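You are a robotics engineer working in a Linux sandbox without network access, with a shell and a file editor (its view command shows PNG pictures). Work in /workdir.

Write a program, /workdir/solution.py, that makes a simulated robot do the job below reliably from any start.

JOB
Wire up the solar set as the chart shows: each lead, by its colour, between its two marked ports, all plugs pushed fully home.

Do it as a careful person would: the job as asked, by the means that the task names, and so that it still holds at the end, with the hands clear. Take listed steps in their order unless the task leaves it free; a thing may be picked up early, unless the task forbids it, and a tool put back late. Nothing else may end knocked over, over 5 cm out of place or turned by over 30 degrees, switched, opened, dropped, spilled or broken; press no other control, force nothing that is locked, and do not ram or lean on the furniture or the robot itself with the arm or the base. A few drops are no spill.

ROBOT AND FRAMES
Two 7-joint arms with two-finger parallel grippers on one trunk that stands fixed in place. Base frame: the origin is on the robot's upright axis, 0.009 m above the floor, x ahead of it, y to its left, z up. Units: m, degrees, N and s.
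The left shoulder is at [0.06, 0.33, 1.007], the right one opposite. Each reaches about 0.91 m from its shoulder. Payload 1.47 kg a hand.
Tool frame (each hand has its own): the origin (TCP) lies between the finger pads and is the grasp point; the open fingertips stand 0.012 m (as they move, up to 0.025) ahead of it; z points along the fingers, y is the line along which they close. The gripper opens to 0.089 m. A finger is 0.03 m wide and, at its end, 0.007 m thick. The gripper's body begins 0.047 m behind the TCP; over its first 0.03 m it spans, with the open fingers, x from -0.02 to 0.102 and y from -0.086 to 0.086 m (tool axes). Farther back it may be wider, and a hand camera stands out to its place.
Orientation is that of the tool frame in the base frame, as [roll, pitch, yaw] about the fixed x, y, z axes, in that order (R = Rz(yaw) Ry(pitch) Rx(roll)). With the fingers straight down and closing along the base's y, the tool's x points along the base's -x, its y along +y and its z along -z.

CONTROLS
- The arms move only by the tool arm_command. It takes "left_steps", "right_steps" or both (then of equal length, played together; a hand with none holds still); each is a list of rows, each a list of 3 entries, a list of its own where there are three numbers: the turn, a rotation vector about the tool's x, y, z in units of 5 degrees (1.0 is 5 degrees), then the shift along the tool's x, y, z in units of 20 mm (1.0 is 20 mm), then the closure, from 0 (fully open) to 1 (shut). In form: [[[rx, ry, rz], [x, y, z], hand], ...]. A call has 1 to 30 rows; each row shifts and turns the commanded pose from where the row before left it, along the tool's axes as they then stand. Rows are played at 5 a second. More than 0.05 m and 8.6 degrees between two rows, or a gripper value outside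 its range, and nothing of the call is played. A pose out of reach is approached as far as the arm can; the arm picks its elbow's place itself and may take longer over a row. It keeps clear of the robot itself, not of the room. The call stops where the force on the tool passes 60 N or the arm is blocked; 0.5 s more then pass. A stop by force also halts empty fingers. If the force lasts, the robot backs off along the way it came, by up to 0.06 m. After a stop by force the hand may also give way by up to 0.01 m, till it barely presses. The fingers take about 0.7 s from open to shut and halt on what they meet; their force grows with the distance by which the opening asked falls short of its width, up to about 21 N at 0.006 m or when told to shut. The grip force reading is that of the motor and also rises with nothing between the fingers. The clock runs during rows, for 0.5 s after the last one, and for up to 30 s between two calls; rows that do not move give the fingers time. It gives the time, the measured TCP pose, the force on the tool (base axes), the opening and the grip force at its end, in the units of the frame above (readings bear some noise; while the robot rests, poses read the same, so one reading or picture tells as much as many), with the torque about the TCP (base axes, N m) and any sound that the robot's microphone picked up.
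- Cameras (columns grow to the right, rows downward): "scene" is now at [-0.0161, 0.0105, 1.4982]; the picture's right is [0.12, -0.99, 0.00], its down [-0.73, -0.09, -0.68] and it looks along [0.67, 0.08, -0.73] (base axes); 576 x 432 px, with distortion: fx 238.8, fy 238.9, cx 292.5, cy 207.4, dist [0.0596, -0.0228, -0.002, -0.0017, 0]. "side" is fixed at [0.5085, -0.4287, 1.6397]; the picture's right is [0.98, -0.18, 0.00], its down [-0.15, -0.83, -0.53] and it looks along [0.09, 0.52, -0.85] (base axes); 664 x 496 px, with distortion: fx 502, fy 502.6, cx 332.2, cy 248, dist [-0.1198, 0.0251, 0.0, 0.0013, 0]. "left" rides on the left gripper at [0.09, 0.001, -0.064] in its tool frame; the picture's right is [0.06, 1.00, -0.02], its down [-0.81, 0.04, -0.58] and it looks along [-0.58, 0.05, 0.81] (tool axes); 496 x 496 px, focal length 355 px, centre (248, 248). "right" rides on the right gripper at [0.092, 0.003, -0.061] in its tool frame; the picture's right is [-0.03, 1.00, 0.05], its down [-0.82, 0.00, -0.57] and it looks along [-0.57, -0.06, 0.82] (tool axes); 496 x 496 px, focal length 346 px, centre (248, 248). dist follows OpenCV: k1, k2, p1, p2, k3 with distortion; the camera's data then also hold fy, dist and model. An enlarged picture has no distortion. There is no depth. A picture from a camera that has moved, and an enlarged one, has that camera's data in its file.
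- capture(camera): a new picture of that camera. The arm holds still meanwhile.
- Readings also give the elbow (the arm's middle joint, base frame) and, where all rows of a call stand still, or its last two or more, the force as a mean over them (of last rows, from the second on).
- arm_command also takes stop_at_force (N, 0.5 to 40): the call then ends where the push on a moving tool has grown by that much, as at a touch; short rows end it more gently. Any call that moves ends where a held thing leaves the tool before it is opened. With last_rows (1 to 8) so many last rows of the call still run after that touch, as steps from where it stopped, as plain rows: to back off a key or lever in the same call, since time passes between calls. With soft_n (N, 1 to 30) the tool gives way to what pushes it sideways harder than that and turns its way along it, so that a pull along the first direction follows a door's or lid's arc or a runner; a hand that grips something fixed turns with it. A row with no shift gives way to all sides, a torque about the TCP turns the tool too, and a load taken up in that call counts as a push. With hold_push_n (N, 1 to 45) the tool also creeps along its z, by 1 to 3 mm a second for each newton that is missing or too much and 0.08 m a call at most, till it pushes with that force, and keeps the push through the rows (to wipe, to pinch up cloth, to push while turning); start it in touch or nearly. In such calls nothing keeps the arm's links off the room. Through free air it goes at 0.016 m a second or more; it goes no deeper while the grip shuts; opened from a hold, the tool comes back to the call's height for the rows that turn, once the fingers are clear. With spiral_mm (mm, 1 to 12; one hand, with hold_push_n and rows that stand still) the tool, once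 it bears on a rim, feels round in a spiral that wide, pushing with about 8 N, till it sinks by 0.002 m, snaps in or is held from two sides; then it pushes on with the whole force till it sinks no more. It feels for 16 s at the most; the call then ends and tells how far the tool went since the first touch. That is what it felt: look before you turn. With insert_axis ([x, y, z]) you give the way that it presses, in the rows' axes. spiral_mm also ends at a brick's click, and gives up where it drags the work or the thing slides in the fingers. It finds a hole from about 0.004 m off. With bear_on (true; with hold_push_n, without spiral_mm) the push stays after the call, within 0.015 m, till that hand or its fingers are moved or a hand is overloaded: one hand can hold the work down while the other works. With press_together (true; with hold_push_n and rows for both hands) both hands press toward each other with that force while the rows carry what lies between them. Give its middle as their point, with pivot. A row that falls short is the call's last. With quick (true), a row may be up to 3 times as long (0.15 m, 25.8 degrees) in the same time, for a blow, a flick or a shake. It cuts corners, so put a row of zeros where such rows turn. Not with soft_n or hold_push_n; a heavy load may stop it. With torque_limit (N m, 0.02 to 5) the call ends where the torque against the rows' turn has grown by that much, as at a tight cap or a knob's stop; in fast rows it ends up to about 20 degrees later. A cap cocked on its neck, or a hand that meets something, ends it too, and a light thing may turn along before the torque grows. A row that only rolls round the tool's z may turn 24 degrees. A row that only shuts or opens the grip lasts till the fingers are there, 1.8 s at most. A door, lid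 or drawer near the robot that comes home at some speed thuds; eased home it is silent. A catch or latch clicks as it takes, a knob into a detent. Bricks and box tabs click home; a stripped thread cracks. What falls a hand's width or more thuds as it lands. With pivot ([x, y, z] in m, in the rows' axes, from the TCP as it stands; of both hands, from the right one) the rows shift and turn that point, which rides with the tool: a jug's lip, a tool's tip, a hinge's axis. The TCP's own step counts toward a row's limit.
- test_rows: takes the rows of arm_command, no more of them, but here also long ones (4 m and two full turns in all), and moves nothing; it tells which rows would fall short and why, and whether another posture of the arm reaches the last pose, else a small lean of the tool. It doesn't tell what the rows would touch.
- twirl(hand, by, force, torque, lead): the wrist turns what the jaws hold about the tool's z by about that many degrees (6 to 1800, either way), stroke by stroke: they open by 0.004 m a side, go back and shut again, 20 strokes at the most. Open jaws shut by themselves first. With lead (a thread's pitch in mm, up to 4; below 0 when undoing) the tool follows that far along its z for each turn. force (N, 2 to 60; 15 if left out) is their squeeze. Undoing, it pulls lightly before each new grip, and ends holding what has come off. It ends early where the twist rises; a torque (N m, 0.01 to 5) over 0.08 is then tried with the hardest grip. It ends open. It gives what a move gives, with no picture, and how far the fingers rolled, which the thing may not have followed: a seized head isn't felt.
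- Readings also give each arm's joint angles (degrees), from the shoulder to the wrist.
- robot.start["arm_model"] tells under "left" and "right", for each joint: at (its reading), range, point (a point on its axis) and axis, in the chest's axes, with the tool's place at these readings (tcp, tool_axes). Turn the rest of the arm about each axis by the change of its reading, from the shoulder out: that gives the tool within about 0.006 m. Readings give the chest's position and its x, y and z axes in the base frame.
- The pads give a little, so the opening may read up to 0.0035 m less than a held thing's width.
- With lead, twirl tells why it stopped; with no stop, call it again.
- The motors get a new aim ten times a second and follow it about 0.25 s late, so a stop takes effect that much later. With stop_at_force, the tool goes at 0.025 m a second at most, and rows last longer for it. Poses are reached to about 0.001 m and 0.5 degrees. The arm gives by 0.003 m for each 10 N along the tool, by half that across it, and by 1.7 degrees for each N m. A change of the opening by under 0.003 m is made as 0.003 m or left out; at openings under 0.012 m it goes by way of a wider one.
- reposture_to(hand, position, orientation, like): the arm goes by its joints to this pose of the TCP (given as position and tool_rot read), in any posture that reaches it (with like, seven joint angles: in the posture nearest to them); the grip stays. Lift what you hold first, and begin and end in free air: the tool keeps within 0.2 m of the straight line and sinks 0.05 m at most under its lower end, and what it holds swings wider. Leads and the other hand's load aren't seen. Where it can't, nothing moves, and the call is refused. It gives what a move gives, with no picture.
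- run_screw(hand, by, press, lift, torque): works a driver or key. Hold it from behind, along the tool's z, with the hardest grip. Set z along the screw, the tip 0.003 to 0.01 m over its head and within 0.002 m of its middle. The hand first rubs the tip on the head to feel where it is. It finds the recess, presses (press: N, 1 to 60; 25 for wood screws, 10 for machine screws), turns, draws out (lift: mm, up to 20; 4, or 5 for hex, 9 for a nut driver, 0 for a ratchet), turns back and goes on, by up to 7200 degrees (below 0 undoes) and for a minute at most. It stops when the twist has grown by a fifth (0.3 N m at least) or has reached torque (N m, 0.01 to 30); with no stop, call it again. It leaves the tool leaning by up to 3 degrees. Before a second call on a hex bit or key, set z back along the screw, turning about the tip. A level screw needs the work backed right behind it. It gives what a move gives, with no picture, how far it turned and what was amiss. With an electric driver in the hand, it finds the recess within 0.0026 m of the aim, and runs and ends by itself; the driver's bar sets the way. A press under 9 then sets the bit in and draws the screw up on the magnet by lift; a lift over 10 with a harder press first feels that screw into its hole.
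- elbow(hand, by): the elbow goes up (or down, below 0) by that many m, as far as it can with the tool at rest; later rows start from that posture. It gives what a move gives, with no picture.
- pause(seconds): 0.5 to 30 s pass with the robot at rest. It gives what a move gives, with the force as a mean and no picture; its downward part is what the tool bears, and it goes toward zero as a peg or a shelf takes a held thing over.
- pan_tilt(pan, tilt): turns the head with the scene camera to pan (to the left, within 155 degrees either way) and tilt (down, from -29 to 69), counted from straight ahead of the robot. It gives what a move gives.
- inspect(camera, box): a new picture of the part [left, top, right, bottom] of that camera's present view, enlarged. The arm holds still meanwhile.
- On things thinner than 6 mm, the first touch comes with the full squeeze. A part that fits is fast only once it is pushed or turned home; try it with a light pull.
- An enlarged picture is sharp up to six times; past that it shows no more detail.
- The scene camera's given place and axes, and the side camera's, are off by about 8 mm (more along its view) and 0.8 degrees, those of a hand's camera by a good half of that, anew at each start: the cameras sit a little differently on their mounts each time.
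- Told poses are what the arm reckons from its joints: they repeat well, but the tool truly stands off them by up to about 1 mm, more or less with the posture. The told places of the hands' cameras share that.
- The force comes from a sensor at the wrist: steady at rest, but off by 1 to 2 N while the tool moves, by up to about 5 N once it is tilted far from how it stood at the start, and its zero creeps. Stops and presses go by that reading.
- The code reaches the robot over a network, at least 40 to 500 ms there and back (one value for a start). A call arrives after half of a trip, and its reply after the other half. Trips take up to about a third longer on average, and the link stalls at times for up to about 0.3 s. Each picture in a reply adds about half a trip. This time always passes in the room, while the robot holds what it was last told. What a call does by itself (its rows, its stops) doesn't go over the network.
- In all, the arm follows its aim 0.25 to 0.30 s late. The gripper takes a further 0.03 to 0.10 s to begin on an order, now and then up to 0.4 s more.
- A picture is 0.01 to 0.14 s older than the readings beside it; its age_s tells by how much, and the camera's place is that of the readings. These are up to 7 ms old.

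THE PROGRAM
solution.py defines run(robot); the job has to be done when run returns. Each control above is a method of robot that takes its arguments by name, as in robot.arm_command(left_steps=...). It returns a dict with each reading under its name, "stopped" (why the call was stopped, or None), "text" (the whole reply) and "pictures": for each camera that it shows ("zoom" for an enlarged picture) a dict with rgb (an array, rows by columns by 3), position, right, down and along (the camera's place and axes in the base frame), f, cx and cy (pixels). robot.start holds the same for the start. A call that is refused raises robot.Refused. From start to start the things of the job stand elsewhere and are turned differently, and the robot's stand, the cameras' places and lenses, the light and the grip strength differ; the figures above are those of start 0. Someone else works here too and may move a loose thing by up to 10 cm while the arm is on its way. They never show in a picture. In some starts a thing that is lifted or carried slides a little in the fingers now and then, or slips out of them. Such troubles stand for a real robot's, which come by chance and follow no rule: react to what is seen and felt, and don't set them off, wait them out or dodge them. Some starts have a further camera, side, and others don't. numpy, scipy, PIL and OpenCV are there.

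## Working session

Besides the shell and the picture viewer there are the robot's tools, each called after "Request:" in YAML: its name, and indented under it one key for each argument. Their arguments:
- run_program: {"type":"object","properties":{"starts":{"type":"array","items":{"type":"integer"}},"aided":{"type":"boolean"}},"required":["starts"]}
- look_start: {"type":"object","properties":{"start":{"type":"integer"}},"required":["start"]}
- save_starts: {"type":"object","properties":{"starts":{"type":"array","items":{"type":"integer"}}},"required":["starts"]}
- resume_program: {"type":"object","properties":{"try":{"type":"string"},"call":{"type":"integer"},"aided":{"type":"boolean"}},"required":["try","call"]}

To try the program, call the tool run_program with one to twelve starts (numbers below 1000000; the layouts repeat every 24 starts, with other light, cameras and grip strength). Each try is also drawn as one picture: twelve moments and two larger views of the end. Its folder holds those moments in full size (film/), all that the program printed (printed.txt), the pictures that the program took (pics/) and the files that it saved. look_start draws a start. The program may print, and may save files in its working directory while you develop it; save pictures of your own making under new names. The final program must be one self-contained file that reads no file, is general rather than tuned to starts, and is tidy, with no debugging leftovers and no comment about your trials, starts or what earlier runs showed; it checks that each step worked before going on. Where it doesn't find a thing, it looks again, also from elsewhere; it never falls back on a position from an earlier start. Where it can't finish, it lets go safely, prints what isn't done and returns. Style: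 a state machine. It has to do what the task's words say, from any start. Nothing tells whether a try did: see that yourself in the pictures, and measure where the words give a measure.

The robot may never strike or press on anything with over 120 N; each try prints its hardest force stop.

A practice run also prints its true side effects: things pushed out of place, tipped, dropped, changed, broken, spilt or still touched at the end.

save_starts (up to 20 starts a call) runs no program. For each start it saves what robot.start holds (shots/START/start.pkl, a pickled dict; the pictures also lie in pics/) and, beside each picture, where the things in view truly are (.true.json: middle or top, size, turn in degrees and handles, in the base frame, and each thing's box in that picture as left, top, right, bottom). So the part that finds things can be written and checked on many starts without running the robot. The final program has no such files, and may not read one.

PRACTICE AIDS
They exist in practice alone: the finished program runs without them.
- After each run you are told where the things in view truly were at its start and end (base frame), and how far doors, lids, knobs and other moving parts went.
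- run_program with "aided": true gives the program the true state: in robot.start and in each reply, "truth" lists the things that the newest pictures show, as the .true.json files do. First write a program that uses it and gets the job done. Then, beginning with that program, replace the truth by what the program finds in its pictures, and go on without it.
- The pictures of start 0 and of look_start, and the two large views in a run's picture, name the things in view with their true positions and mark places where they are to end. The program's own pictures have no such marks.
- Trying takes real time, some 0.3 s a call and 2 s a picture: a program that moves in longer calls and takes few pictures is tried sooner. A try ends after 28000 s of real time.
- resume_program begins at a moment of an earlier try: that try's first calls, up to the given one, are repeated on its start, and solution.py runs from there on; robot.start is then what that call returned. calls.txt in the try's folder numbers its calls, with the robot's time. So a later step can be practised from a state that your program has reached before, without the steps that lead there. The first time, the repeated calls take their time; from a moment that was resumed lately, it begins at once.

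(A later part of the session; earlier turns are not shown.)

View /workdir/v/side0.png

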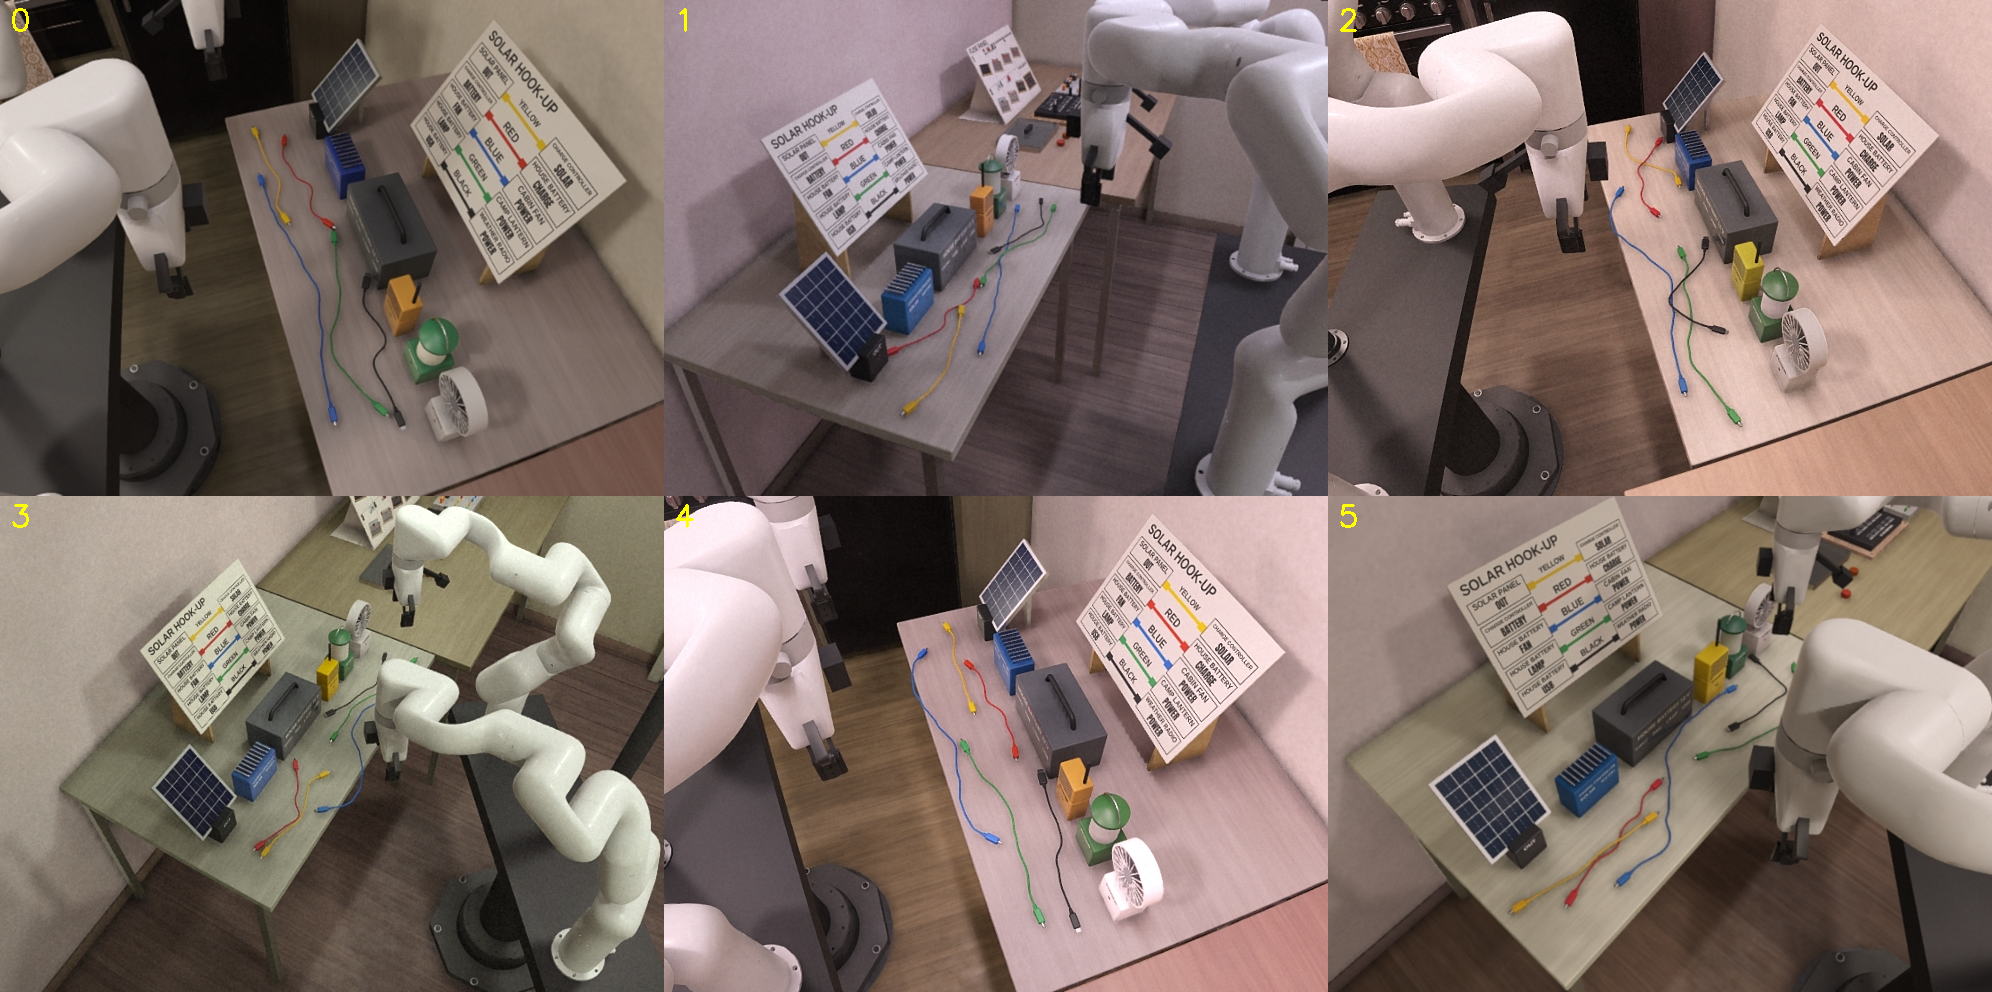

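View /workdir/v/side1.png

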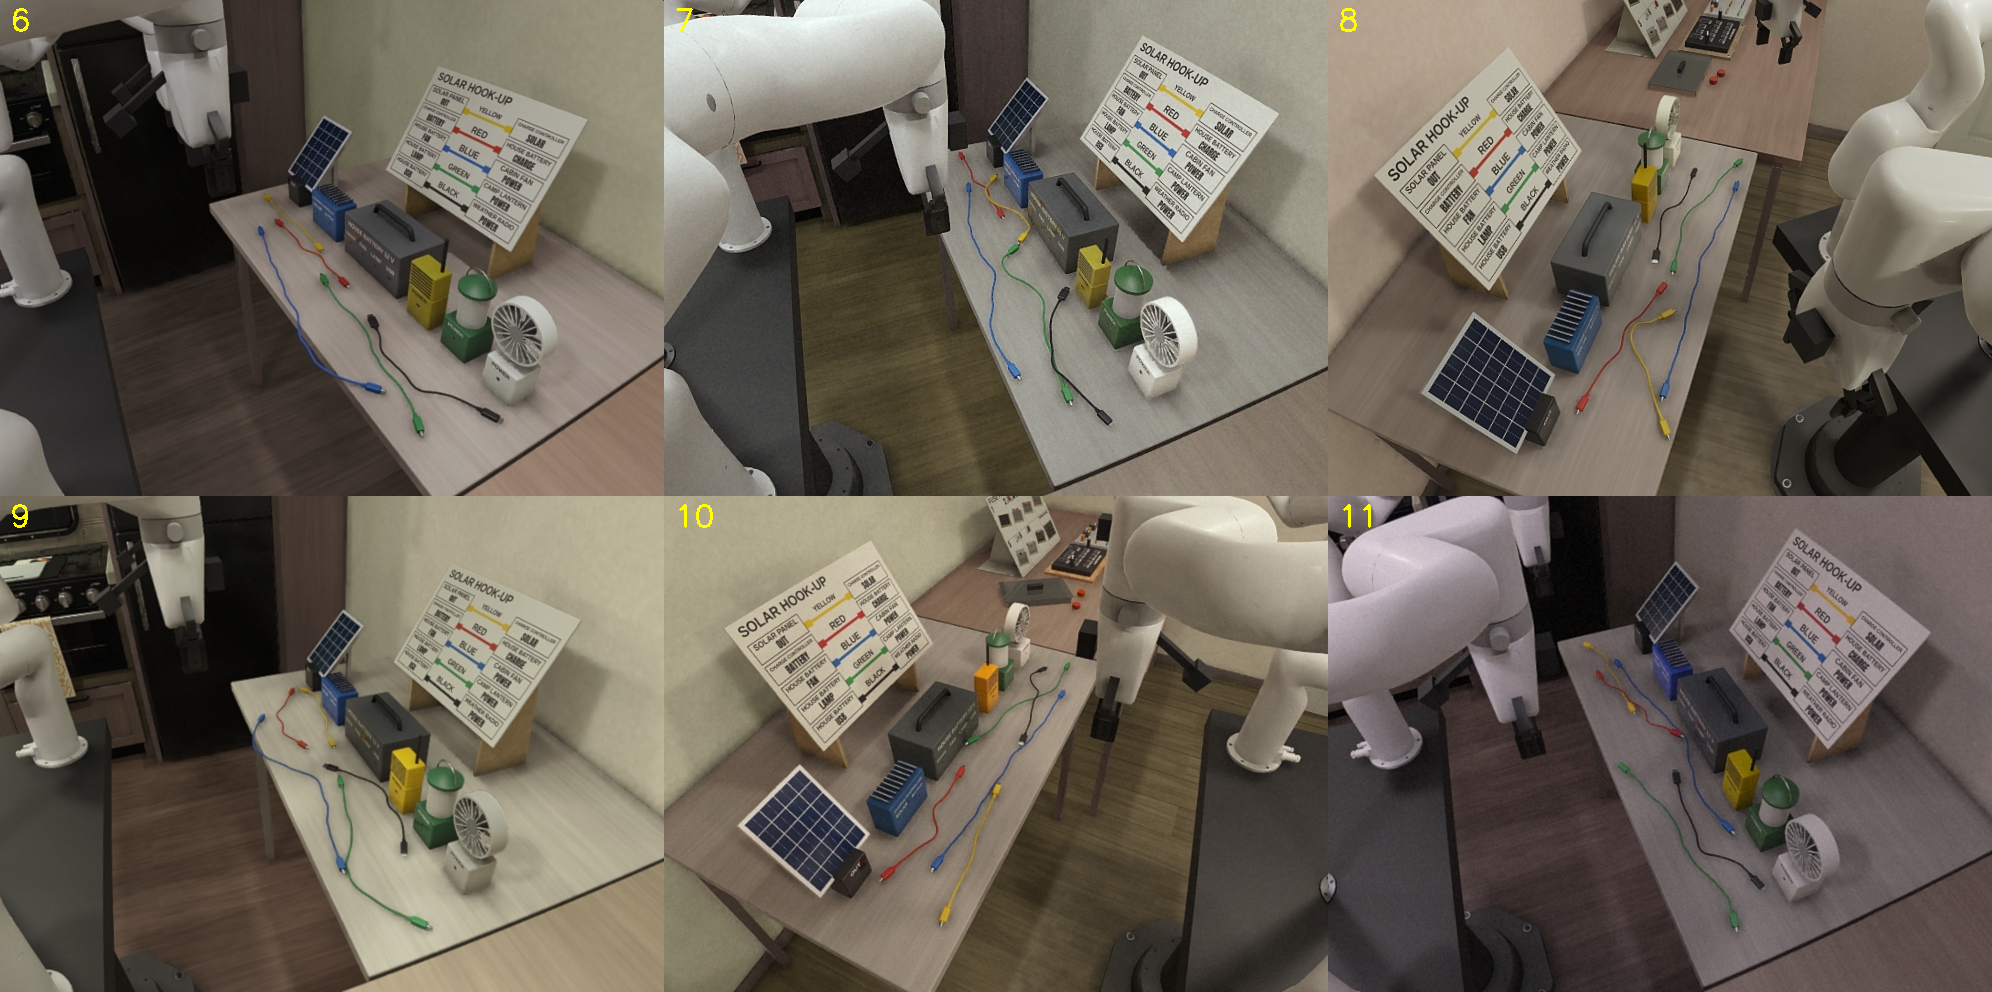

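View /workdir/v/side2.png

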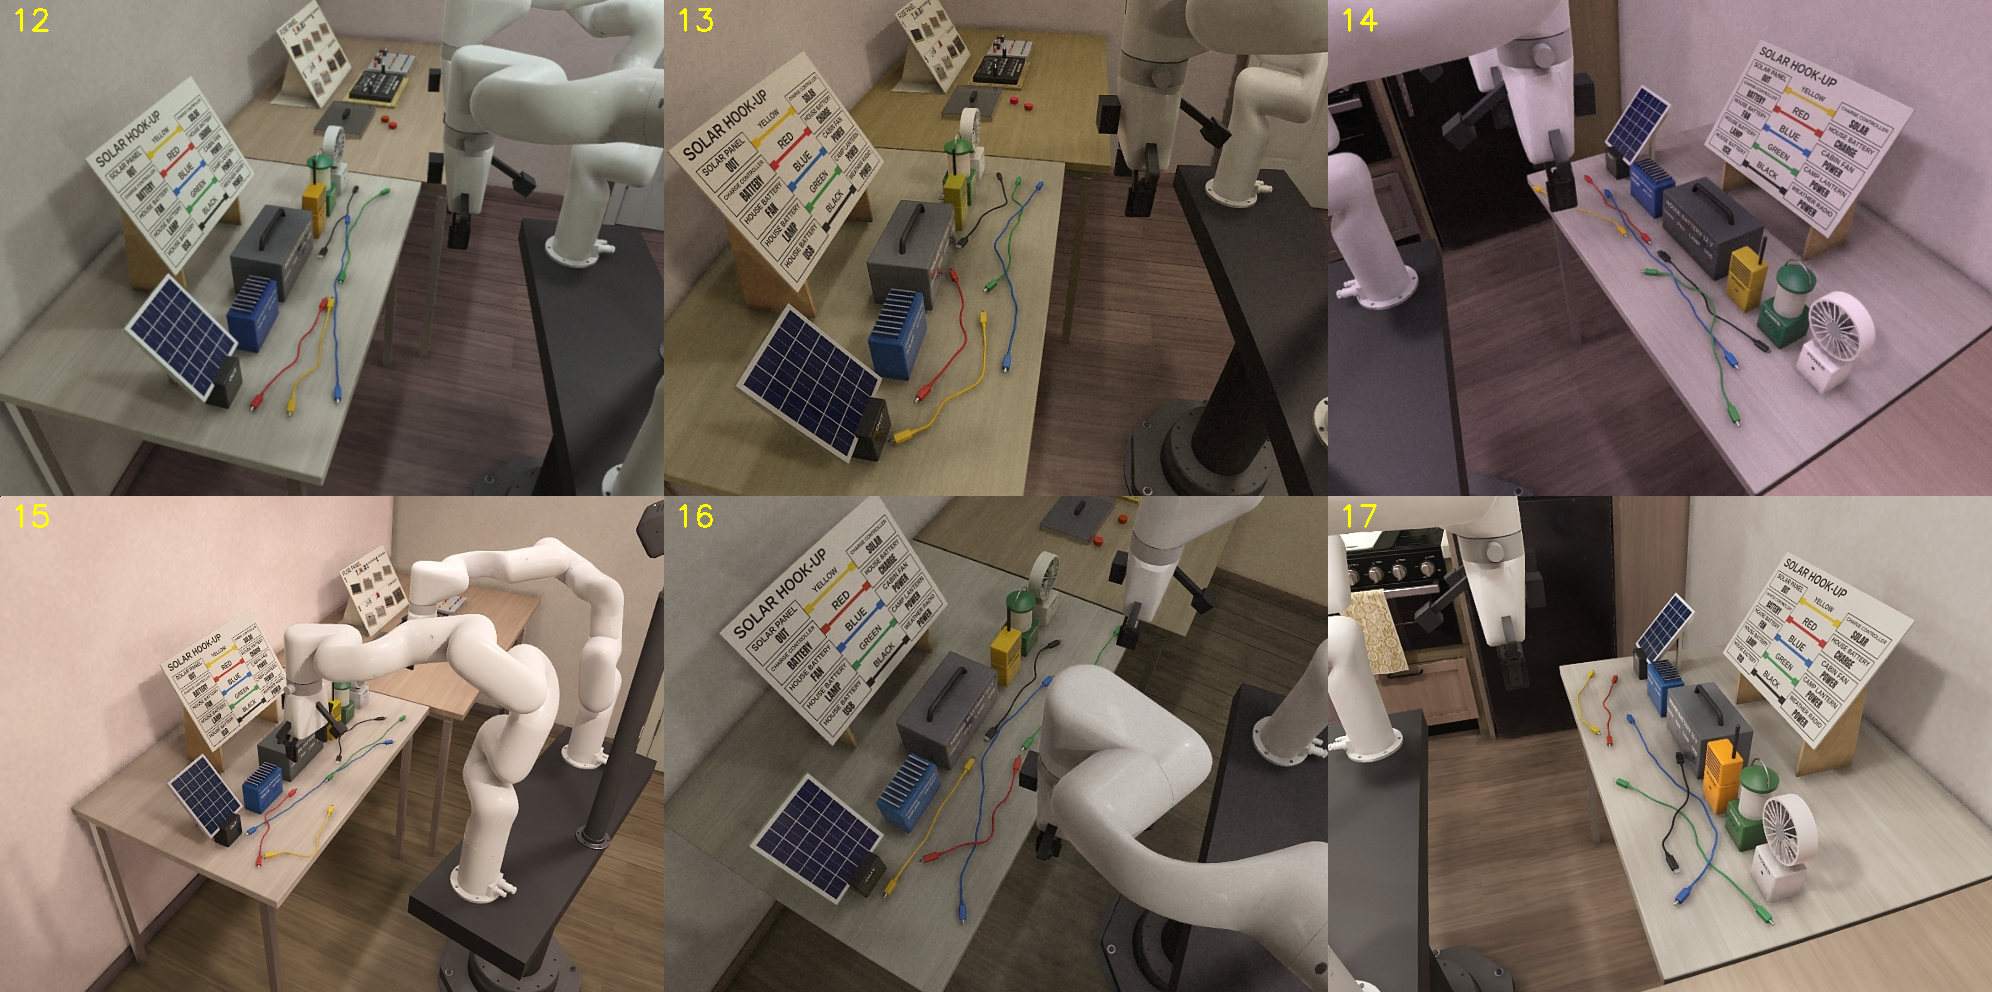

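View /workdir/v/side3.png

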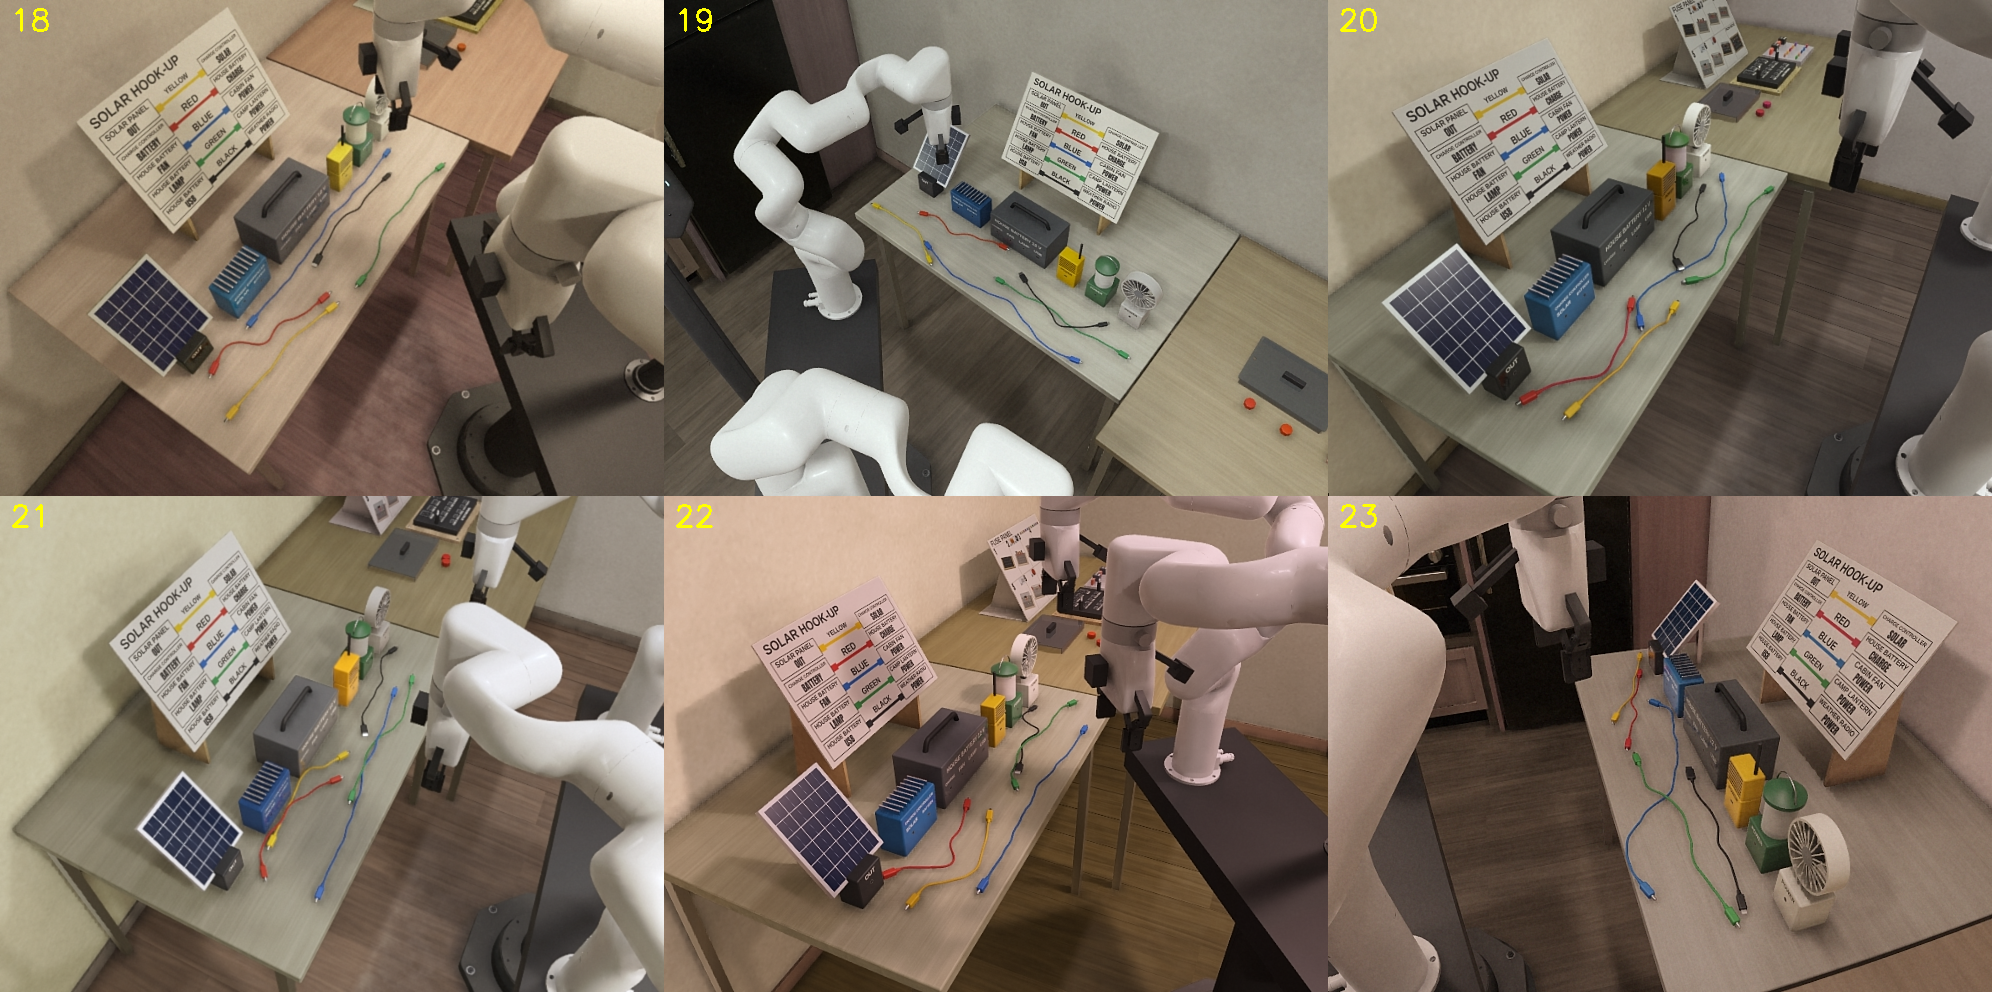

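```bash
cd /workdir; python3 -c "
import json,glob,numpy as np
for i in range(28):
    th={}
    for f in glob.glob(f'shots/{i}/pics/*.true.json'):
        for t in json.load(open(f))['things']:
            th[(t['name'],tuple(t['centre']))]=t
    print(i, set(k[0] for k in th if 'plug' not in k[0] and 'lead' not in k[0]), end=' ')
    for c in ['yellow','red','blue','green','black']:
        for k,t in th.items():
            if k[0]==c+' plug': print(c[:3],'%.2f,%.2f'%tuple(t['centre'][:2]),int(t.get('yaw',999)),end=' | ')
    print()
    print('    ',sorted(set((tuple(t['size']),tuple(t['foot_top_z']),t.get('tilt')) for k,t in th.items() if 'plug' in k[0])))
"
```

```text
0 set() yel 0.50,0.51 11 | yel 0.54,0.23 -158 | red 0.57,0.47 -13 | red 0.63,0.20 -139 | blu 0.50,0.35 9 | blu 0.56,-0.21 -177 | gre 0.64,0.16 -4 | gre 0.65,-0.21 -144 | bla 0.68,0.04 -22 | bla 0.68,-0.24 -172 | 
     [((0.012, 0.011, 0.045), (0.731, 0.743), 90), ((0.013, 0.009, 0.044), (0.731, 0.74), 90), ((0.016, 0.009, 0.044), (0.731, 0.74), 90)]
1 set() yel 0.61,0.39 -17 | yel 0.64,0.10 -161 | red 0.72,0.27 -33 | red 0.65,0.00 -164 | blu 0.56,0.19 14 | blu 0.69,-0.36 -167 | gre 0.64,-0.01 10 | gre 0.60,-0.40 -170 | bla 0.67,-0.14 -27 | bla 0.64,-0.42 -161 | 
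     [((0.012, 0.011, 0.044), (0.748, 0.759), 90), ((0.013, 0.009, 0.043), (0.748, 0.757), 90), ((0.016, 0.009, 0.044), (0.748, 0.758), 88)]
2 set() yel 0.52,0.66 -9 | yel 0.64,0.42 -171 | red 0.60,0.59 -28 | red 0.58,0.32 -143 | blu 0.50,0.40 -26 | blu 0.61,-0.12 -171 | gre 0.63,0.19 16 | gre 0.69,-0.19 -150 | bla 0.69,0.22 -11 | bla 0.69,-0.01 -112 | 
     [((0.013, 0.009, 0.042), (0.734, 0.744), 87), ((0.013, 0.012, 0.045), (0.734, 0.746), 89), ((0.013, 0.012, 0.045), (0.734, 0.746), 90), ((0.016, 0.009, 0.044), (0.734, 0.743), 90)]
3 set() yel 0.76,-0.04 -39 | yel 0.58,-0.26 109 | red 0.77,-0.06 -56 | red 0.65,-0.30 180 | blu 0.60,-0.14 -87 | blu 0.29,-0.54 110 | gre 0.53,-0.38 -37 | gre 0.24,-0.64 127 | bla 0.53,-0.47 -64 | bla 0.33,-0.68 157 | 
     [((0.013, 0.009, 0.044), (0.75, 0.759), 90), ((0.013, 0.012, 0.046), (0.75, 0.762), 90), ((0.017, 0.009, 0.046), (0.75, 0.759), 90)]
4 set() yel 0.68,0.34 2 | yel 0.62,0.05 171 | red 0.67,0.18 13 | red 0.65,-0.10 160 | blu 0.59,0.27 -57 | blu 0.52,-0.26 -145 | gre 0.56,-0.04 0 | gre 0.53,-0.43 175 | bla 0.67,-0.19 -17 | bla 0.58,-0.47 170 | 
     [((0.013, 0.009, 0.044), (0.74, 0.749), 90), ((0.013, 0.012, 0.046), (0.74, 0.752), 90), ((0.017, 0.009, 0.045), (0.74, 0.749), 90)]
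5 set() yel 0.85,-0.01 -48 | yel 0.64,-0.21 137 | red 0.77,-0.03 -21 | red 0.64,-0.28 143 | blu 0.68,-0.08 -39 | blu 0.49,-0.57 132 | gre 0.55,-0.37 -61 | gre 0.34,-0.66 179 | bla 0.49,-0.46 -51 | bla 0.44,-0.68 -139 | 
     [((0.012, 0.011, 0.043), (0.732, 0.743), 90), ((0.012, 0.011, 0.043), (0.732, 0.744), 90), ((0.012, 0.011, 0.043), (0.732, 0.745), 87), ((0.014, 0.01, 0.047), (0.732, 0.742), 90), ((0.016, 0.008, 0.043), (0.732, 0.741), 90)]
6 set() yel 0.65,0.46 2 | yel 0.67,0.17 177 | red 0.63,0.32 7 | red 0.65,0.03 -177 | blu 0.57,0.31 -10 | blu 0.56,-0.24 -140 | gre 0.62,0.06 -8 | gre 0.58,-0.34 162 | bla 0.64,-0.10 -13 | bla 0.69,-0.38 -156 | 
     [((0.013, 0.012, 0.045), (0.742, 0.753), 90), ((0.014, 0.01, 0.046), (0.742, 0.751), 90), ((0.016, 0.009, 0.045), (0.742, 0.751), 90)]
7 set() yel 0.69,0.32 -45 | yel 0.67,0.07 132 | red 0.64,0.47 3 | red 0.65,0.18 -177 | blu 0.61,0.31 -14 | blu 0.53,-0.25 -170 | gre 0.64,0.05 -60 | gre 0.59,-0.32 176 | bla 0.68,-0.11 -48 | bla 0.63,-0.38 -162 | 
     [((0.012, 0.008, 0.04), (0.745, 0.755), 88), ((0.012, 0.011, 0.044), (0.745, 0.757), 90), ((0.012, 0.011, 0.044), (0.745, 0.758), 88), ((0.016, 0.009, 0.044), (0.745, 0.754), 90)]
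8 set() yel 0.59,-0.12 -2 | yel 0.50,-0.33 98 | red 0.71,-0.21 -45 | red 0.48,-0.40 125 | blu 0.57,-0.18 -40 | blu 0.19,-0.61 138 | gre 0.44,-0.44 -33 | gre 0.14,-0.69 116 | bla 0.46,-0.48 -31 | bla 0.27,-0.70 140 | 
     [((0.013, 0.009, 0.044), (0.737, 0.746), 90), ((0.013, 0.012, 0.045), (0.737, 0.748), 90), ((0.013, 0.012, 0.045), (0.737, 0.75), 90), ((0.017, 0.009, 0.045), (0.737, 0.746), 90)]
9 set() yel 0.71,0.41 28 | yel 0.68,0.14 177 | red 0.67,0.42 -32 | red 0.61,0.15 -156 | blu 0.55,0.31 -34 | blu 0.56,-0.22 174 | gre 0.65,-0.01 -13 | gre 0.63,-0.38 -140 | bla 0.65,0.05 42 | bla 0.69,-0.22 154 | 
     [((0.012, 0.011, 0.043), (0.737, 0.748), 90), ((0.013, 0.009, 0.043), (0.737, 0.745), 90), ((0.016, 0.008, 0.043), (0.737, 0.745), 90)]
10 set() yel 0.57,0.29 4 | yel 0.58,-0.00 -178 | red 0.70,0.25 -19 | red 0.68,-0.02 180 | blu 0.62,0.20 -8 | blu 0.54,-0.36 172 | gre 0.69,-0.12 -31 | gre 0.56,-0.49 176 | bla 0.58,-0.17 3 | bla 0.62,-0.45 146 | 
     [((0.012, 0.008, 0.04), (0.747, 0.755), 90), ((0.012, 0.011, 0.043), (0.747, 0.758), 90), ((0.016, 0.008, 0.043), (0.747, 0.755), 90)]
11 set() yel 0.58,0.54 31 | yel 0.62,0.26 -175 | red 0.58,0.40 6 | red 0.69,0.14 -143 | blu 0.64,0.43 10 | blu 0.69,-0.12 -163 | gre 0.55,0.09 24 | gre 0.63,-0.30 170 | bla 0.65,0.02 -12 | bla 0.70,-0.25 -164 | 
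     [((0.013, 0.009, 0.042), (0.742, 0.751), 90), ((0.013, 0.012, 0.045), (0.742, 0.754), 90), ((0.013, 0.012, 0.045), (0.742, 0.755), 89), ((0.013, 0.012, 0.045), (0.742, 0.756), 87), ((0.017, 0.009, 0.045), (0.742, 0.751), 90)]
12 set() yel 0.65,0.21 2 | yel 0.61,-0.07 178 | red 0.71,0.21 -16 | red 0.63,-0.07 172 | blu 0.57,0.17 7 | blu 0.61,-0.40 -177 | gre 0.60,-0.16 -6 | gre 0.53,-0.55 141 | bla 0.66,-0.25 -9 | bla 0.61,-0.55 171 | 
     [((0.013, 0.009, 0.045), (0.739, 0.749), 90), ((0.013, 0.012, 0.046), (0.739, 0.751), 90), ((0.017, 0.009, 0.045), (0.739, 0.748), 90)]
13 set() yel 0.74,0.35 -61 | yel 0.64,0.11 -173 | red 0.72,0.27 -30 | red 0.70,-0.01 -158 | blu 0.59,0.20 -7 | blu 0.53,-0.34 157 | gre 0.63,0.02 -37 | gre 0.58,-0.36 170 | bla 0.69,-0.11 -23 | bla 0.63,-0.38 -167 | 
     [((0.012, 0.008, 0.04), (0.731, 0.739), 90), ((0.012, 0.011, 0.043), (0.73, 0.743), 88), ((0.012, 0.011, 0.043), (0.731, 0.742), 90), ((0.012, 0.011, 0.043), (0.731, 0.743), 89), ((0.016, 0.008, 0.043), (0.731, 0.739), 90)]
14 set() yel 0.43,0.57 29 | yel 0.58,0.32 -172 | red 0.57,0.56 11 | red 0.62,0.28 -170 | blu 0.60,0.48 3 | blu 0.64,-0.09 -175 | gre 0.59,0.17 58 | gre 0.59,-0.19 175 | bla 0.64,0.21 13 | bla 0.71,-0.08 -159 | 
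     [((0.013, 0.009, 0.043), (0.738, 0.747), 90), ((0.013, 0.012, 0.046), (0.738, 0.75), 90), ((0.013, 0.012, 0.046), (0.738, 0.751), 87), ((0.013, 0.012, 0.046), (0.738, 0.751), 88), ((0.017, 0.009, 0.045), (0.738, 0.747), 90)]
15 set() yel 0.51,0.58 -32 | yel 0.50,0.35 -155 | red 0.51,0.61 43 | red 0.63,0.37 -173 | blu 0.61,0.55 -3 | blu 0.57,-0.01 146 | gre 0.60,0.24 7 | gre 0.62,-0.15 -179 | bla 0.64,0.15 29 | bla 0.67,-0.11 143 | 
     [((0.012, 0.011, 0.043), (0.732, 0.745), 89), ((0.012, 0.011, 0.043), (0.733, 0.744), 89), ((0.012, 0.011, 0.043), (0.733, 0.744), 90), ((0.013, 0.009, 0.043), (0.733, 0.742), 90), ((0.016, 0.008, 0.043), (0.733, 0.741), 90)]
16 set() yel 0.70,0.27 -6 | yel 0.67,-0.02 174 | red 0.66,0.19 -48 | red 0.58,-0.06 -171 | blu 0.56,0.26 28 | blu 0.59,-0.29 160 | gre 0.57,-0.11 -13 | gre 0.48,-0.50 167 | bla 0.66,-0.11 -12 | bla 0.62,-0.40 145 | 
     [((0.013, 0.012, 0.045), (0.738, 0.75), 90), ((0.013, 0.012, 0.045), (0.738, 0.751), 88), ((0.014, 0.009, 0.046), (0.738, 0.747), 90), ((0.017, 0.009, 0.045), (0.738, 0.747), 90)]
17 set() yel 0.62,0.48 -31 | yel 0.56,0.21 -161 | red 0.68,0.43 -29 | red 0.58,0.16 167 | blu 0.66,0.23 3 | blu 0.57,-0.29 121 | gre 0.57,0.01 36 | gre 0.68,-0.36 -168 | bla 0.71,0.05 -13 | bla 0.58,-0.21 -178 | 
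     [((0.013, 0.012, 0.045), (0.74, 0.753), 88), ((0.013, 0.012, 0.045), (0.741, 0.752), 90), ((0.014, 0.01, 0.047), (0.741, 0.75), 90), ((0.017, 0.009, 0.045), (0.741, 0.749), 90)]
18 set() yel 0.71,-0.10 -46 | yel 0.49,-0.28 119 | red 0.74,-0.20 -30 | red 0.50,-0.31 123 | blu 0.66,-0.28 -44 | blu 0.26,-0.70 136 | gre 0.41,-0.33 -48 | gre 0.14,-0.62 121 | bla 0.50,-0.41 -35 | bla 0.28,-0.62 128 | 
     [((0.012, 0.008, 0.041), (0.748, 0.756), 90), ((0.013, 0.012, 0.045), (0.748, 0.759), 90), ((0.016, 0.009, 0.044), (0.748, 0.756), 90)]
19 set() yel 0.17,0.67 52 | yel 0.32,0.43 -167 | red 0.32,0.61 66 | red 0.54,0.44 -132 | blu 0.32,0.48 27 | blu 0.67,0.04 -122 | gre 0.51,0.32 45 | gre 0.80,0.04 -135 | bla 0.58,0.32 17 | bla 0.77,0.14 -88 | 
     [((0.012, 0.009, 0.041), (0.746, 0.755), 89), ((0.012, 0.011, 0.045), (0.746, 0.757), 90), ((0.016, 0.009, 0.044), (0.746, 0.754), 90)]
20 set() yel 0.59,0.53 -5 | yel 0.57,0.25 -168 | red 0.67,0.55 -22 | red 0.64,0.29 -154 | blu 0.60,0.32 42 | blu 0.70,-0.21 -150 | gre 0.58,0.17 -44 | gre 0.57,-0.22 167 | bla 0.63,0.14 54 | bla 0.72,-0.14 -166 | 
     [((0.013, 0.012, 0.046), (0.739, 0.76), 79), ((0.013, 0.012, 0.046), (0.741, 0.753), 90), ((0.013, 0.012, 0.046), (0.741, 0.758), 90), ((0.014, 0.009, 0.046), (0.741, 0.751), 90), ((0.017, 0.009, 0.046), (0.741, 0.752), 93)]
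21 set() yel 0.70,0.28 3 | yel 0.65,0.01 150 | red 0.69,0.34 38 | red 0.64,0.08 139 | blu 0.57,0.34 4 | blu 0.61,-0.23 -176 | gre 0.59,0.11 5 | gre 0.58,-0.29 -170 | bla 0.64,-0.08 29 | bla 0.67,-0.37 156 | 
     [((0.012, 0.011, 0.043), (0.742, 0.755), 88), ((0.012, 0.011, 0.043), (0.743, 0.754), 90), ((0.013, 0.009, 0.044), (0.743, 0.752), 90), ((0.016, 0.008, 0.043), (0.743, 0.751), 90)]
22 set() yel 0.72,-0.11 -42 | yel 0.54,-0.30 161 | red 0.76,-0.18 -71 | red 0.58,-0.34 159 | blu 0.60,-0.11 -38 | blu 0.23,-0.56 140 | gre 0.46,-0.38 -1 | gre 0.22,-0.69 114 | bla 0.43,-0.44 -25 | bla 0.33,-0.69 125 | 
     [((0.012, 0.009, 0.041), (0.733, 0.742), 90), ((0.013, 0.012, 0.046), (0.732, 0.747), 93), ((0.013, 0.012, 0.046), (0.733, 0.745), 90), ((0.017, 0.009, 0.046), (0.733, 0.742), 90)]
23 set() yel 0.77,0.30 -33 | yel 0.59,0.08 136 | red 0.73,0.23 -32 | red 0.57,-0.02 148 | blu 0.70,0.09 27 | blu 0.44,-0.36 -173 | gre 0.57,-0.07 -12 | gre 0.53,-0.46 176 | bla 0.64,-0.16 -22 | bla 0.55,-0.45 157 | 
     [((0.013, 0.009, 0.043), (0.734, 0.743), 90), ((0.013, 0.012, 0.046), (0.734, 0.746), 90), ((0.017, 0.009, 0.045), (0.734, 0.743), 90)]
24 set() yel 0.50,0.51 10 | yel 0.54,0.23 -157 | red 0.57,0.47 -15 | red 0.63,0.20 -138 | blu 0.50,0.35 9 | blu 0.56,-0.21 -177 | gre 0.64,0.16 -5 | gre 0.65,-0.22 -145 | bla 0.68,0.04 -24 | bla 0.68,-0.24 -170 | 
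     [((0.012, 0.011, 0.045), (0.731, 0.743), 90), ((0.013, 0.009, 0.044), (0.731, 0.74), 90), ((0.016, 0.009, 0.044), (0.731, 0.74), 90)]
25 set() yel 0.61,0.39 -17 | yel 0.64,0.10 -161 | red 0.72,0.27 -33 | red 0.65,0.00 -164 | blu 0.56,0.19 14 | blu 0.69,-0.36 -167 | gre 0.64,-0.01 11 | gre 0.60,-0.40 -166 | bla 0.67,-0.14 -26 | bla 0.64,-0.42 -160 | 
     [((0.012, 0.011, 0.044), (0.748, 0.759), 90), ((0.013, 0.009, 0.043), (0.748, 0.757), 90), ((0.016, 0.009, 0.044), (0.748, 0.758), 88)]
26 set() yel 0.52,0.66 -11 | yel 0.64,0.43 -172 | red 0.60,0.59 -27 | red 0.58,0.32 -139 | blu 0.50,0.40 -30 | blu 0.61,-0.12 -165 | gre 0.63,0.19 16 | gre 0.69,-0.18 -142 | bla 0.69,0.21 -12 | bla 0.69,-0.00 -105 | 
     [((0.013, 0.009, 0.042), (0.734, 0.744), 87), ((0.013, 0.012, 0.045), (0.734, 0.746), 89), ((0.013, 0.012, 0.045), (0.734, 0.746), 90), ((0.016, 0.009, 0.044), (0.734, 0.743), 90)]
27 set() yel 0.76,-0.04 -44 | yel 0.58,-0.26 114 | red 0.77,-0.07 -62 | red 0.65,-0.29 179 | blu 0.59,-0.16 -97 | blu 0.29,-0.53 111 | gre 0.53,-0.38 -33 | gre 0.24,-0.64 129 | bla 0.52,-0.47 -60 | bla 0.33,-0.68 166 | 
     [((0.013, 0.009, 0.044), (0.75, 0.759), 90), ((0.013, 0.012, 0.046), (0.75, 0.762), 90), ((0.017, 0.009, 0.046), (0.75, 0.759), 90)]
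```

```bash
mkdir -p /workdir/exp; cd /workdir; cat > exp/base.py <<'EOF'
import numpy as np, cv2, pickle
from scipy.spatial.transform import Rotation as Rot

def unit(v):
    v=np.asarray(v,float); return v/np.linalg.norm(v)
def tool_R(yaw,tilt,roll=0):
    """fingers down, camera behind, heading yaw; tilt leans the fingers forward"""
    R0=np.array([[-1,0,0],[0,1,0],[0,0,-1.]])
    return Rot.from_euler('z',yaw,degrees=True).as_matrix()@Rot.from_euler('x',roll,degrees=True).as_matrix()@Rot.from_euler('y',-tilt,degrees=True).as_matrix()@R0
class Rb:
    def __init__(s,robot):
        s.r=robot; s.last=robot.start; s.grip={'left':0,'right':0}; s.n=0
    def pose(s,h):
        return np.array(s.last[h+'_position']),Rot.from_euler('xyz',s.last[h+'_tool_rot'],degrees=True).as_matrix()
    def rows(s,h,p,R=None,step=0.04,ang=7.5,grip=None):
        p0,R0=s.pose(h)
        if R is None: R=R0
        if grip is not None: s.grip[h]=grip
        p=np.array(p,float)
        rv=Rot.from_matrix(R0.T@R).as_rotvec()
        n=max(1,int(np.ceil(max(np.linalg.norm(p-p0)/step,np.degrees(np.linalg.norm(rv))/ang))))
        rows=[];Rc=R0
        for i in range(n):
            rows.append([list(map(float,np.degrees(rv)/n/5)),list(map(float,Rc.T@(p-p0)/n/0.02)),float(s.grip[h])])
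            Rc=Rc@Rot.from_rotvec(rv/n).as_matrix()
        return rows
    def move(s,h,p,R=None,step=0.04,ang=7.5,grip=None,**kw):
        rows=s.rows(h,p,R,step,ang,grip)
        for i in range(0,len(rows),30):
            s.last=s.r.arm_command(**{h+'_steps':rows[i:i+30]},**kw)
            if s.last['stopped']: break
        q,Q=s.pose(h)
        print('move',h,'t',s.last['t'],'err mm',np.round((q-p)*1000,1),'rot',None if R is None else np.round(np.degrees(Rot.from_matrix(Q@R.T).as_rotvec()),1),'F',s.last[h+'_force'],'w',s.last[h+'_width'],s.last['stopped'],s.last[h+'_joint angles'],list(s.last['pictures']))
        return s.last
    def setgrip(s,h,g):
        s.grip[h]=g
        s.last=s.r.arm_command(**{h+'_steps':[[[0,0,0],[0,0,0],g]]*2})
        print('grip',g,s.last[h+'_width'],s.last[h+'_gripper_force'],s.last[h+'_force'],s.last[h+'_position'])
    def cap(s,c):
        o=s.r.capture(camera=c); return o['pictures'][c]
    def zoom(s,c,box):
        o=s.r.inspect(camera=c,box=[int(round(b)) for b in box]); return o['pictures']['zoom']
def proj(pic,P):
    d=np.asarray(P,float)-pic['position']
    x=d@pic['right']/(d@pic['along']); y=d@pic['down']/(d@pic['along'])
    if 'dist' in pic:
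        k1,k2,p1,p2,k3=pic['dist']; r=x*x+y*y; g=1+k1*r+k2*r*r+k3*r**3
        x,y=x*g+2*p1*x*y+p2*(r+2*x*x),y*g+p1*(r+2*y*y)+2*p2*x*y
    return np.stack([pic['cx']+pic['f']*x,pic['cy']+pic.get('fy',pic['f'])*y],-1)
EOF
cat exp/base.py - > solution.py <<'EOF'
def run(robot):
    b=Rb(robot)
    b.move('right',[0.3,-0.45,1.1])
    b.move('left',[0.3,0.6,1.1])
    print(b.last['text'])
    sc=b.cap('scene')
    for y in [0.43,0.28,0.12,-0.03,-0.2]:
        u,v=proj(sc,[0.72,y,0.78])
        z=b.zoom('scene',[u-40,v-30,u+40,v+30])
        print({k:(v if k!='rgb' else v.shape) for k,v in z.items()})
    u,v=proj(sc,[0.95,0.14,1.0])
    z=b.zoom('scene',[u-80,v-60,u+80,v+60])
    for y in [0.43,0.28,0.14]:
        b.move('left',[0.62,y,0.86],tool_R(0,15))
        b.cap('left')
    b.cap('side')
    b.move('left',[0.3,0.6,1.1],tool_R(0,0))
    for y in [0.08,-0.03,-0.12,-0.22]:
        b.move('right',[0.64,y,0.86],tool_R(0,15))
        b.cap('right')
    sd=b.cap('side')
    u,v=proj(sd,b.pose('right')[0])
    z=b.zoom('side',[u-130,v-150,u+130,v+45])
    z=b.zoom('right',[200,200,300,300])
    print({k:(v if k!='rgb' else v.shape) for k,v in z.items()})
    o=robot.capture(camera='right'); print(o.keys(), o['text'])
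EOF
```

```text
(no output)
```

Request:
run_program:
  starts: [0]
  aided: true

```text
start 0: the program ran to its end; ended at 36 s after 29 calls; force stops 0; side effects: none; picture: runs/003_start0/film.png
truly, at the start (base frame, m): yellow lead middle [0.524, 0.368, 0.734]; yellow plug middle [0.499, 0.51, 0.737], turned 11.0 degrees; yellow plug middle [0.54, 0.229, 0.737], turned -158.0 degrees; red lead middle [0.588, 0.33, 0.734]; red plug middle [0.567, 0.467, 0.737], turned -13.0 degrees; red plug middle [0.631, 0.2, 0.737], turned -139.0 degrees; blue lead middle [0.551, 0.073, 0.734]; blue plug middle [0.498, 0.351, 0.737], turned 9.0 degrees; blue plug middle [0.565, -0.209, 0.737], turned -177.0 degrees; green lead middle [0.613, -0.033, 0.734]; green plug middle [0.636, 0.163, 0.737], turned -4.0 degrees; green plug middle [0.651, -0.215, 0.737], turned -144.0 degrees; black lead middle [0.673, -0.096, 0.734]; black plug middle [0.681, 0.043, 0.736], turned -22.0 degrees; black plug middle [0.68, -0.237, 0.736], turned -172.0 degrees
truly, at the end (base frame, m): yellow lead middle [0.524, 0.368, 0.734]; yellow plug middle [0.499, 0.51, 0.737], turned 11.0 degrees; yellow plug middle [0.54, 0.229, 0.737], turned -158.0 degrees; red lead middle [0.588, 0.33, 0.734]; red plug middle [0.567, 0.467, 0.737], turned -13.0 degrees; red plug middle [0.631, 0.2, 0.737], turned -139.0 degrees; blue lead middle [0.551, 0.073, 0.734]; blue plug middle [0.498, 0.351, 0.737], turned 9.0 degrees; blue plug middle [0.565, -0.209, 0.737], turned -177.0 degrees; green lead middle [0.613, -0.033, 0.734]; green plug middle [0.636, 0.163, 0.737], turned -4.0 degrees; green plug middle [0.651, -0.215, 0.737], turned -144.0 degrees; black lead middle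 [0.673, -0.096, 0.734]; black plug middle [0.681, 0.043, 0.736], turned -22.0 degrees; black plug middle [0.68, -0.237, 0.736], turned -172.0 degrees
5,  1.4982]), 'right': array([ 0.121 , -0.9927,  0.    ]), 'down': array([-0.7294, -0.0889, -0.6783]), 'along': array([ 0.6733,  0.0821, -0.7348]), 'f': 1734.2, 'cx': 579.5, 'cy': 343.1, 'age_s': 0.093, 'rgb': (435, 576, 3)}
{'position': array([-0.0161,  0.0105,  1.4982]), 'right': array([ 0.121 , -0.9927,  0.    ]), 'down': array([-0.7294, -0.0889, -0.6783]), 'along': array([ 0.6733,  0.0821, -0.7348]), 'f': 1723.4, 'cx': 319.7, 'cy': 313.7, 'age_s': 0.068, 'rgb': (435, 576, 3)}
{'position': array([-0.0161,  0.0105,  1.4982]), 'right': array([ 0.121 , -0.9927,  0.    ]), 'down': array([-0.7294, -0.0889, -0.6783]), 'along': array([ 0.6733,  0.0821, -0.7348]), 'f': 1725.3, 'cx': 68.5, 'cy': 292.3, 'age_s': 0.1, 'rgb': (435, 576, 3)}
{'position': array([-0.0161,  0.0105,  1.4982]), 'right': array([ 0.121 , -0.9927,  0.    ]), 'down': array([-0.7294, -0.0889, -0.6783]), 'along': array([ 0.6733,  0.0821, -0.7348]), 'f': 1736.8, 'cx': -228.0, 'cy': 270.6, 'age_s': 0.074, 'rgb': (435, 576, 3)}
move left t 13.7 err mm [-1.2  0.9  0.7] rot [0.  0.2 0. ] F [-0.2, 0.3, -0.4] w 0.0887 None [101.8, -82.4, -83.5, 111.8, -88.9, 80.9, -145.3] []
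move left t 15.7 err mm [ 0.6  0.6 -0.4] rot [ 0.3 -0.2  0.3] F [0.5, 0.3, -0.4] w 0.0887 None [117.5, -79.3, -84.6, 113.5, -90.2, 81.5, -127.4] []
move left t 17.7 err mm [-1.   0.   0.3] rot [-0.2 -0.1  0. ] F [0.5, 0.1, -0.5] w 0.0887 None [137.5, -77.6, -86.4, 106.2, -90.7, 83.2, -115.1] []
move left t 23.4 err mm [ 3.6  0.1 -0.1] rot [ 0.1  0.2 -0.4] F [-0.1, 0.4, -0.4] w 0.0887 None [69.0, -81.2, -40.8, 108.6, -59.2, 131.6, -166.9] []
move right t 27.8 err mm [-0.4 -0.6 -0.8] rot [ 0.1  0.1 -0.3] F [-0.2, 0.3, -0.4] w 0.0887 None [61.3, 51.6, -37.2, 71.9, 24.1, 52.8, -153.7] []
move right t 29.7 err mm [ 0.5 -0.5  1.4] rot [0.2 0.  0.4] F [0.0, 0.1, 0.1] w 0.0887 None [60.6, 39.5, -39.1, 93.3, 24.1, 42.9, -165.2] []
move right t 31.7 err mm [-0.1  0.6  0.1] rot [-0.4 -0.  -0. ] F [0.0, 0.1, -0.1] w 0.0887 None [49.8, 29.8, -31.7, 104.9, 15.2, 36.1, -167.9] []
move right t 33.7 err mm [ 0.  -0.5 -0.1] rot [ 0.1  0.1 -0.1] F [-0.2, 0.2, -0.3] w 0.0887 None [28.5, 22.1, -18.1, 112.9, 6.9, 31.6, -172.8] []
{'position': array([ 0.5353, -0.2172,  0.8949]), 'right': array([ 0.0437,  0.9984, -0.0352]), 'down': array([ 0.6435, -0.0012,  0.7655]), 'along': array([ 0.7643, -0.0561, -0.6425]), 'f': 1714.8, 'cx': 238.1, 'cy': 238.1, 'age_s': 0.099, 'rgb': (496, 496, 3)}
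dict_keys(['stopped', 'text', 'taken', 'truth', 'pictures']) taken
```

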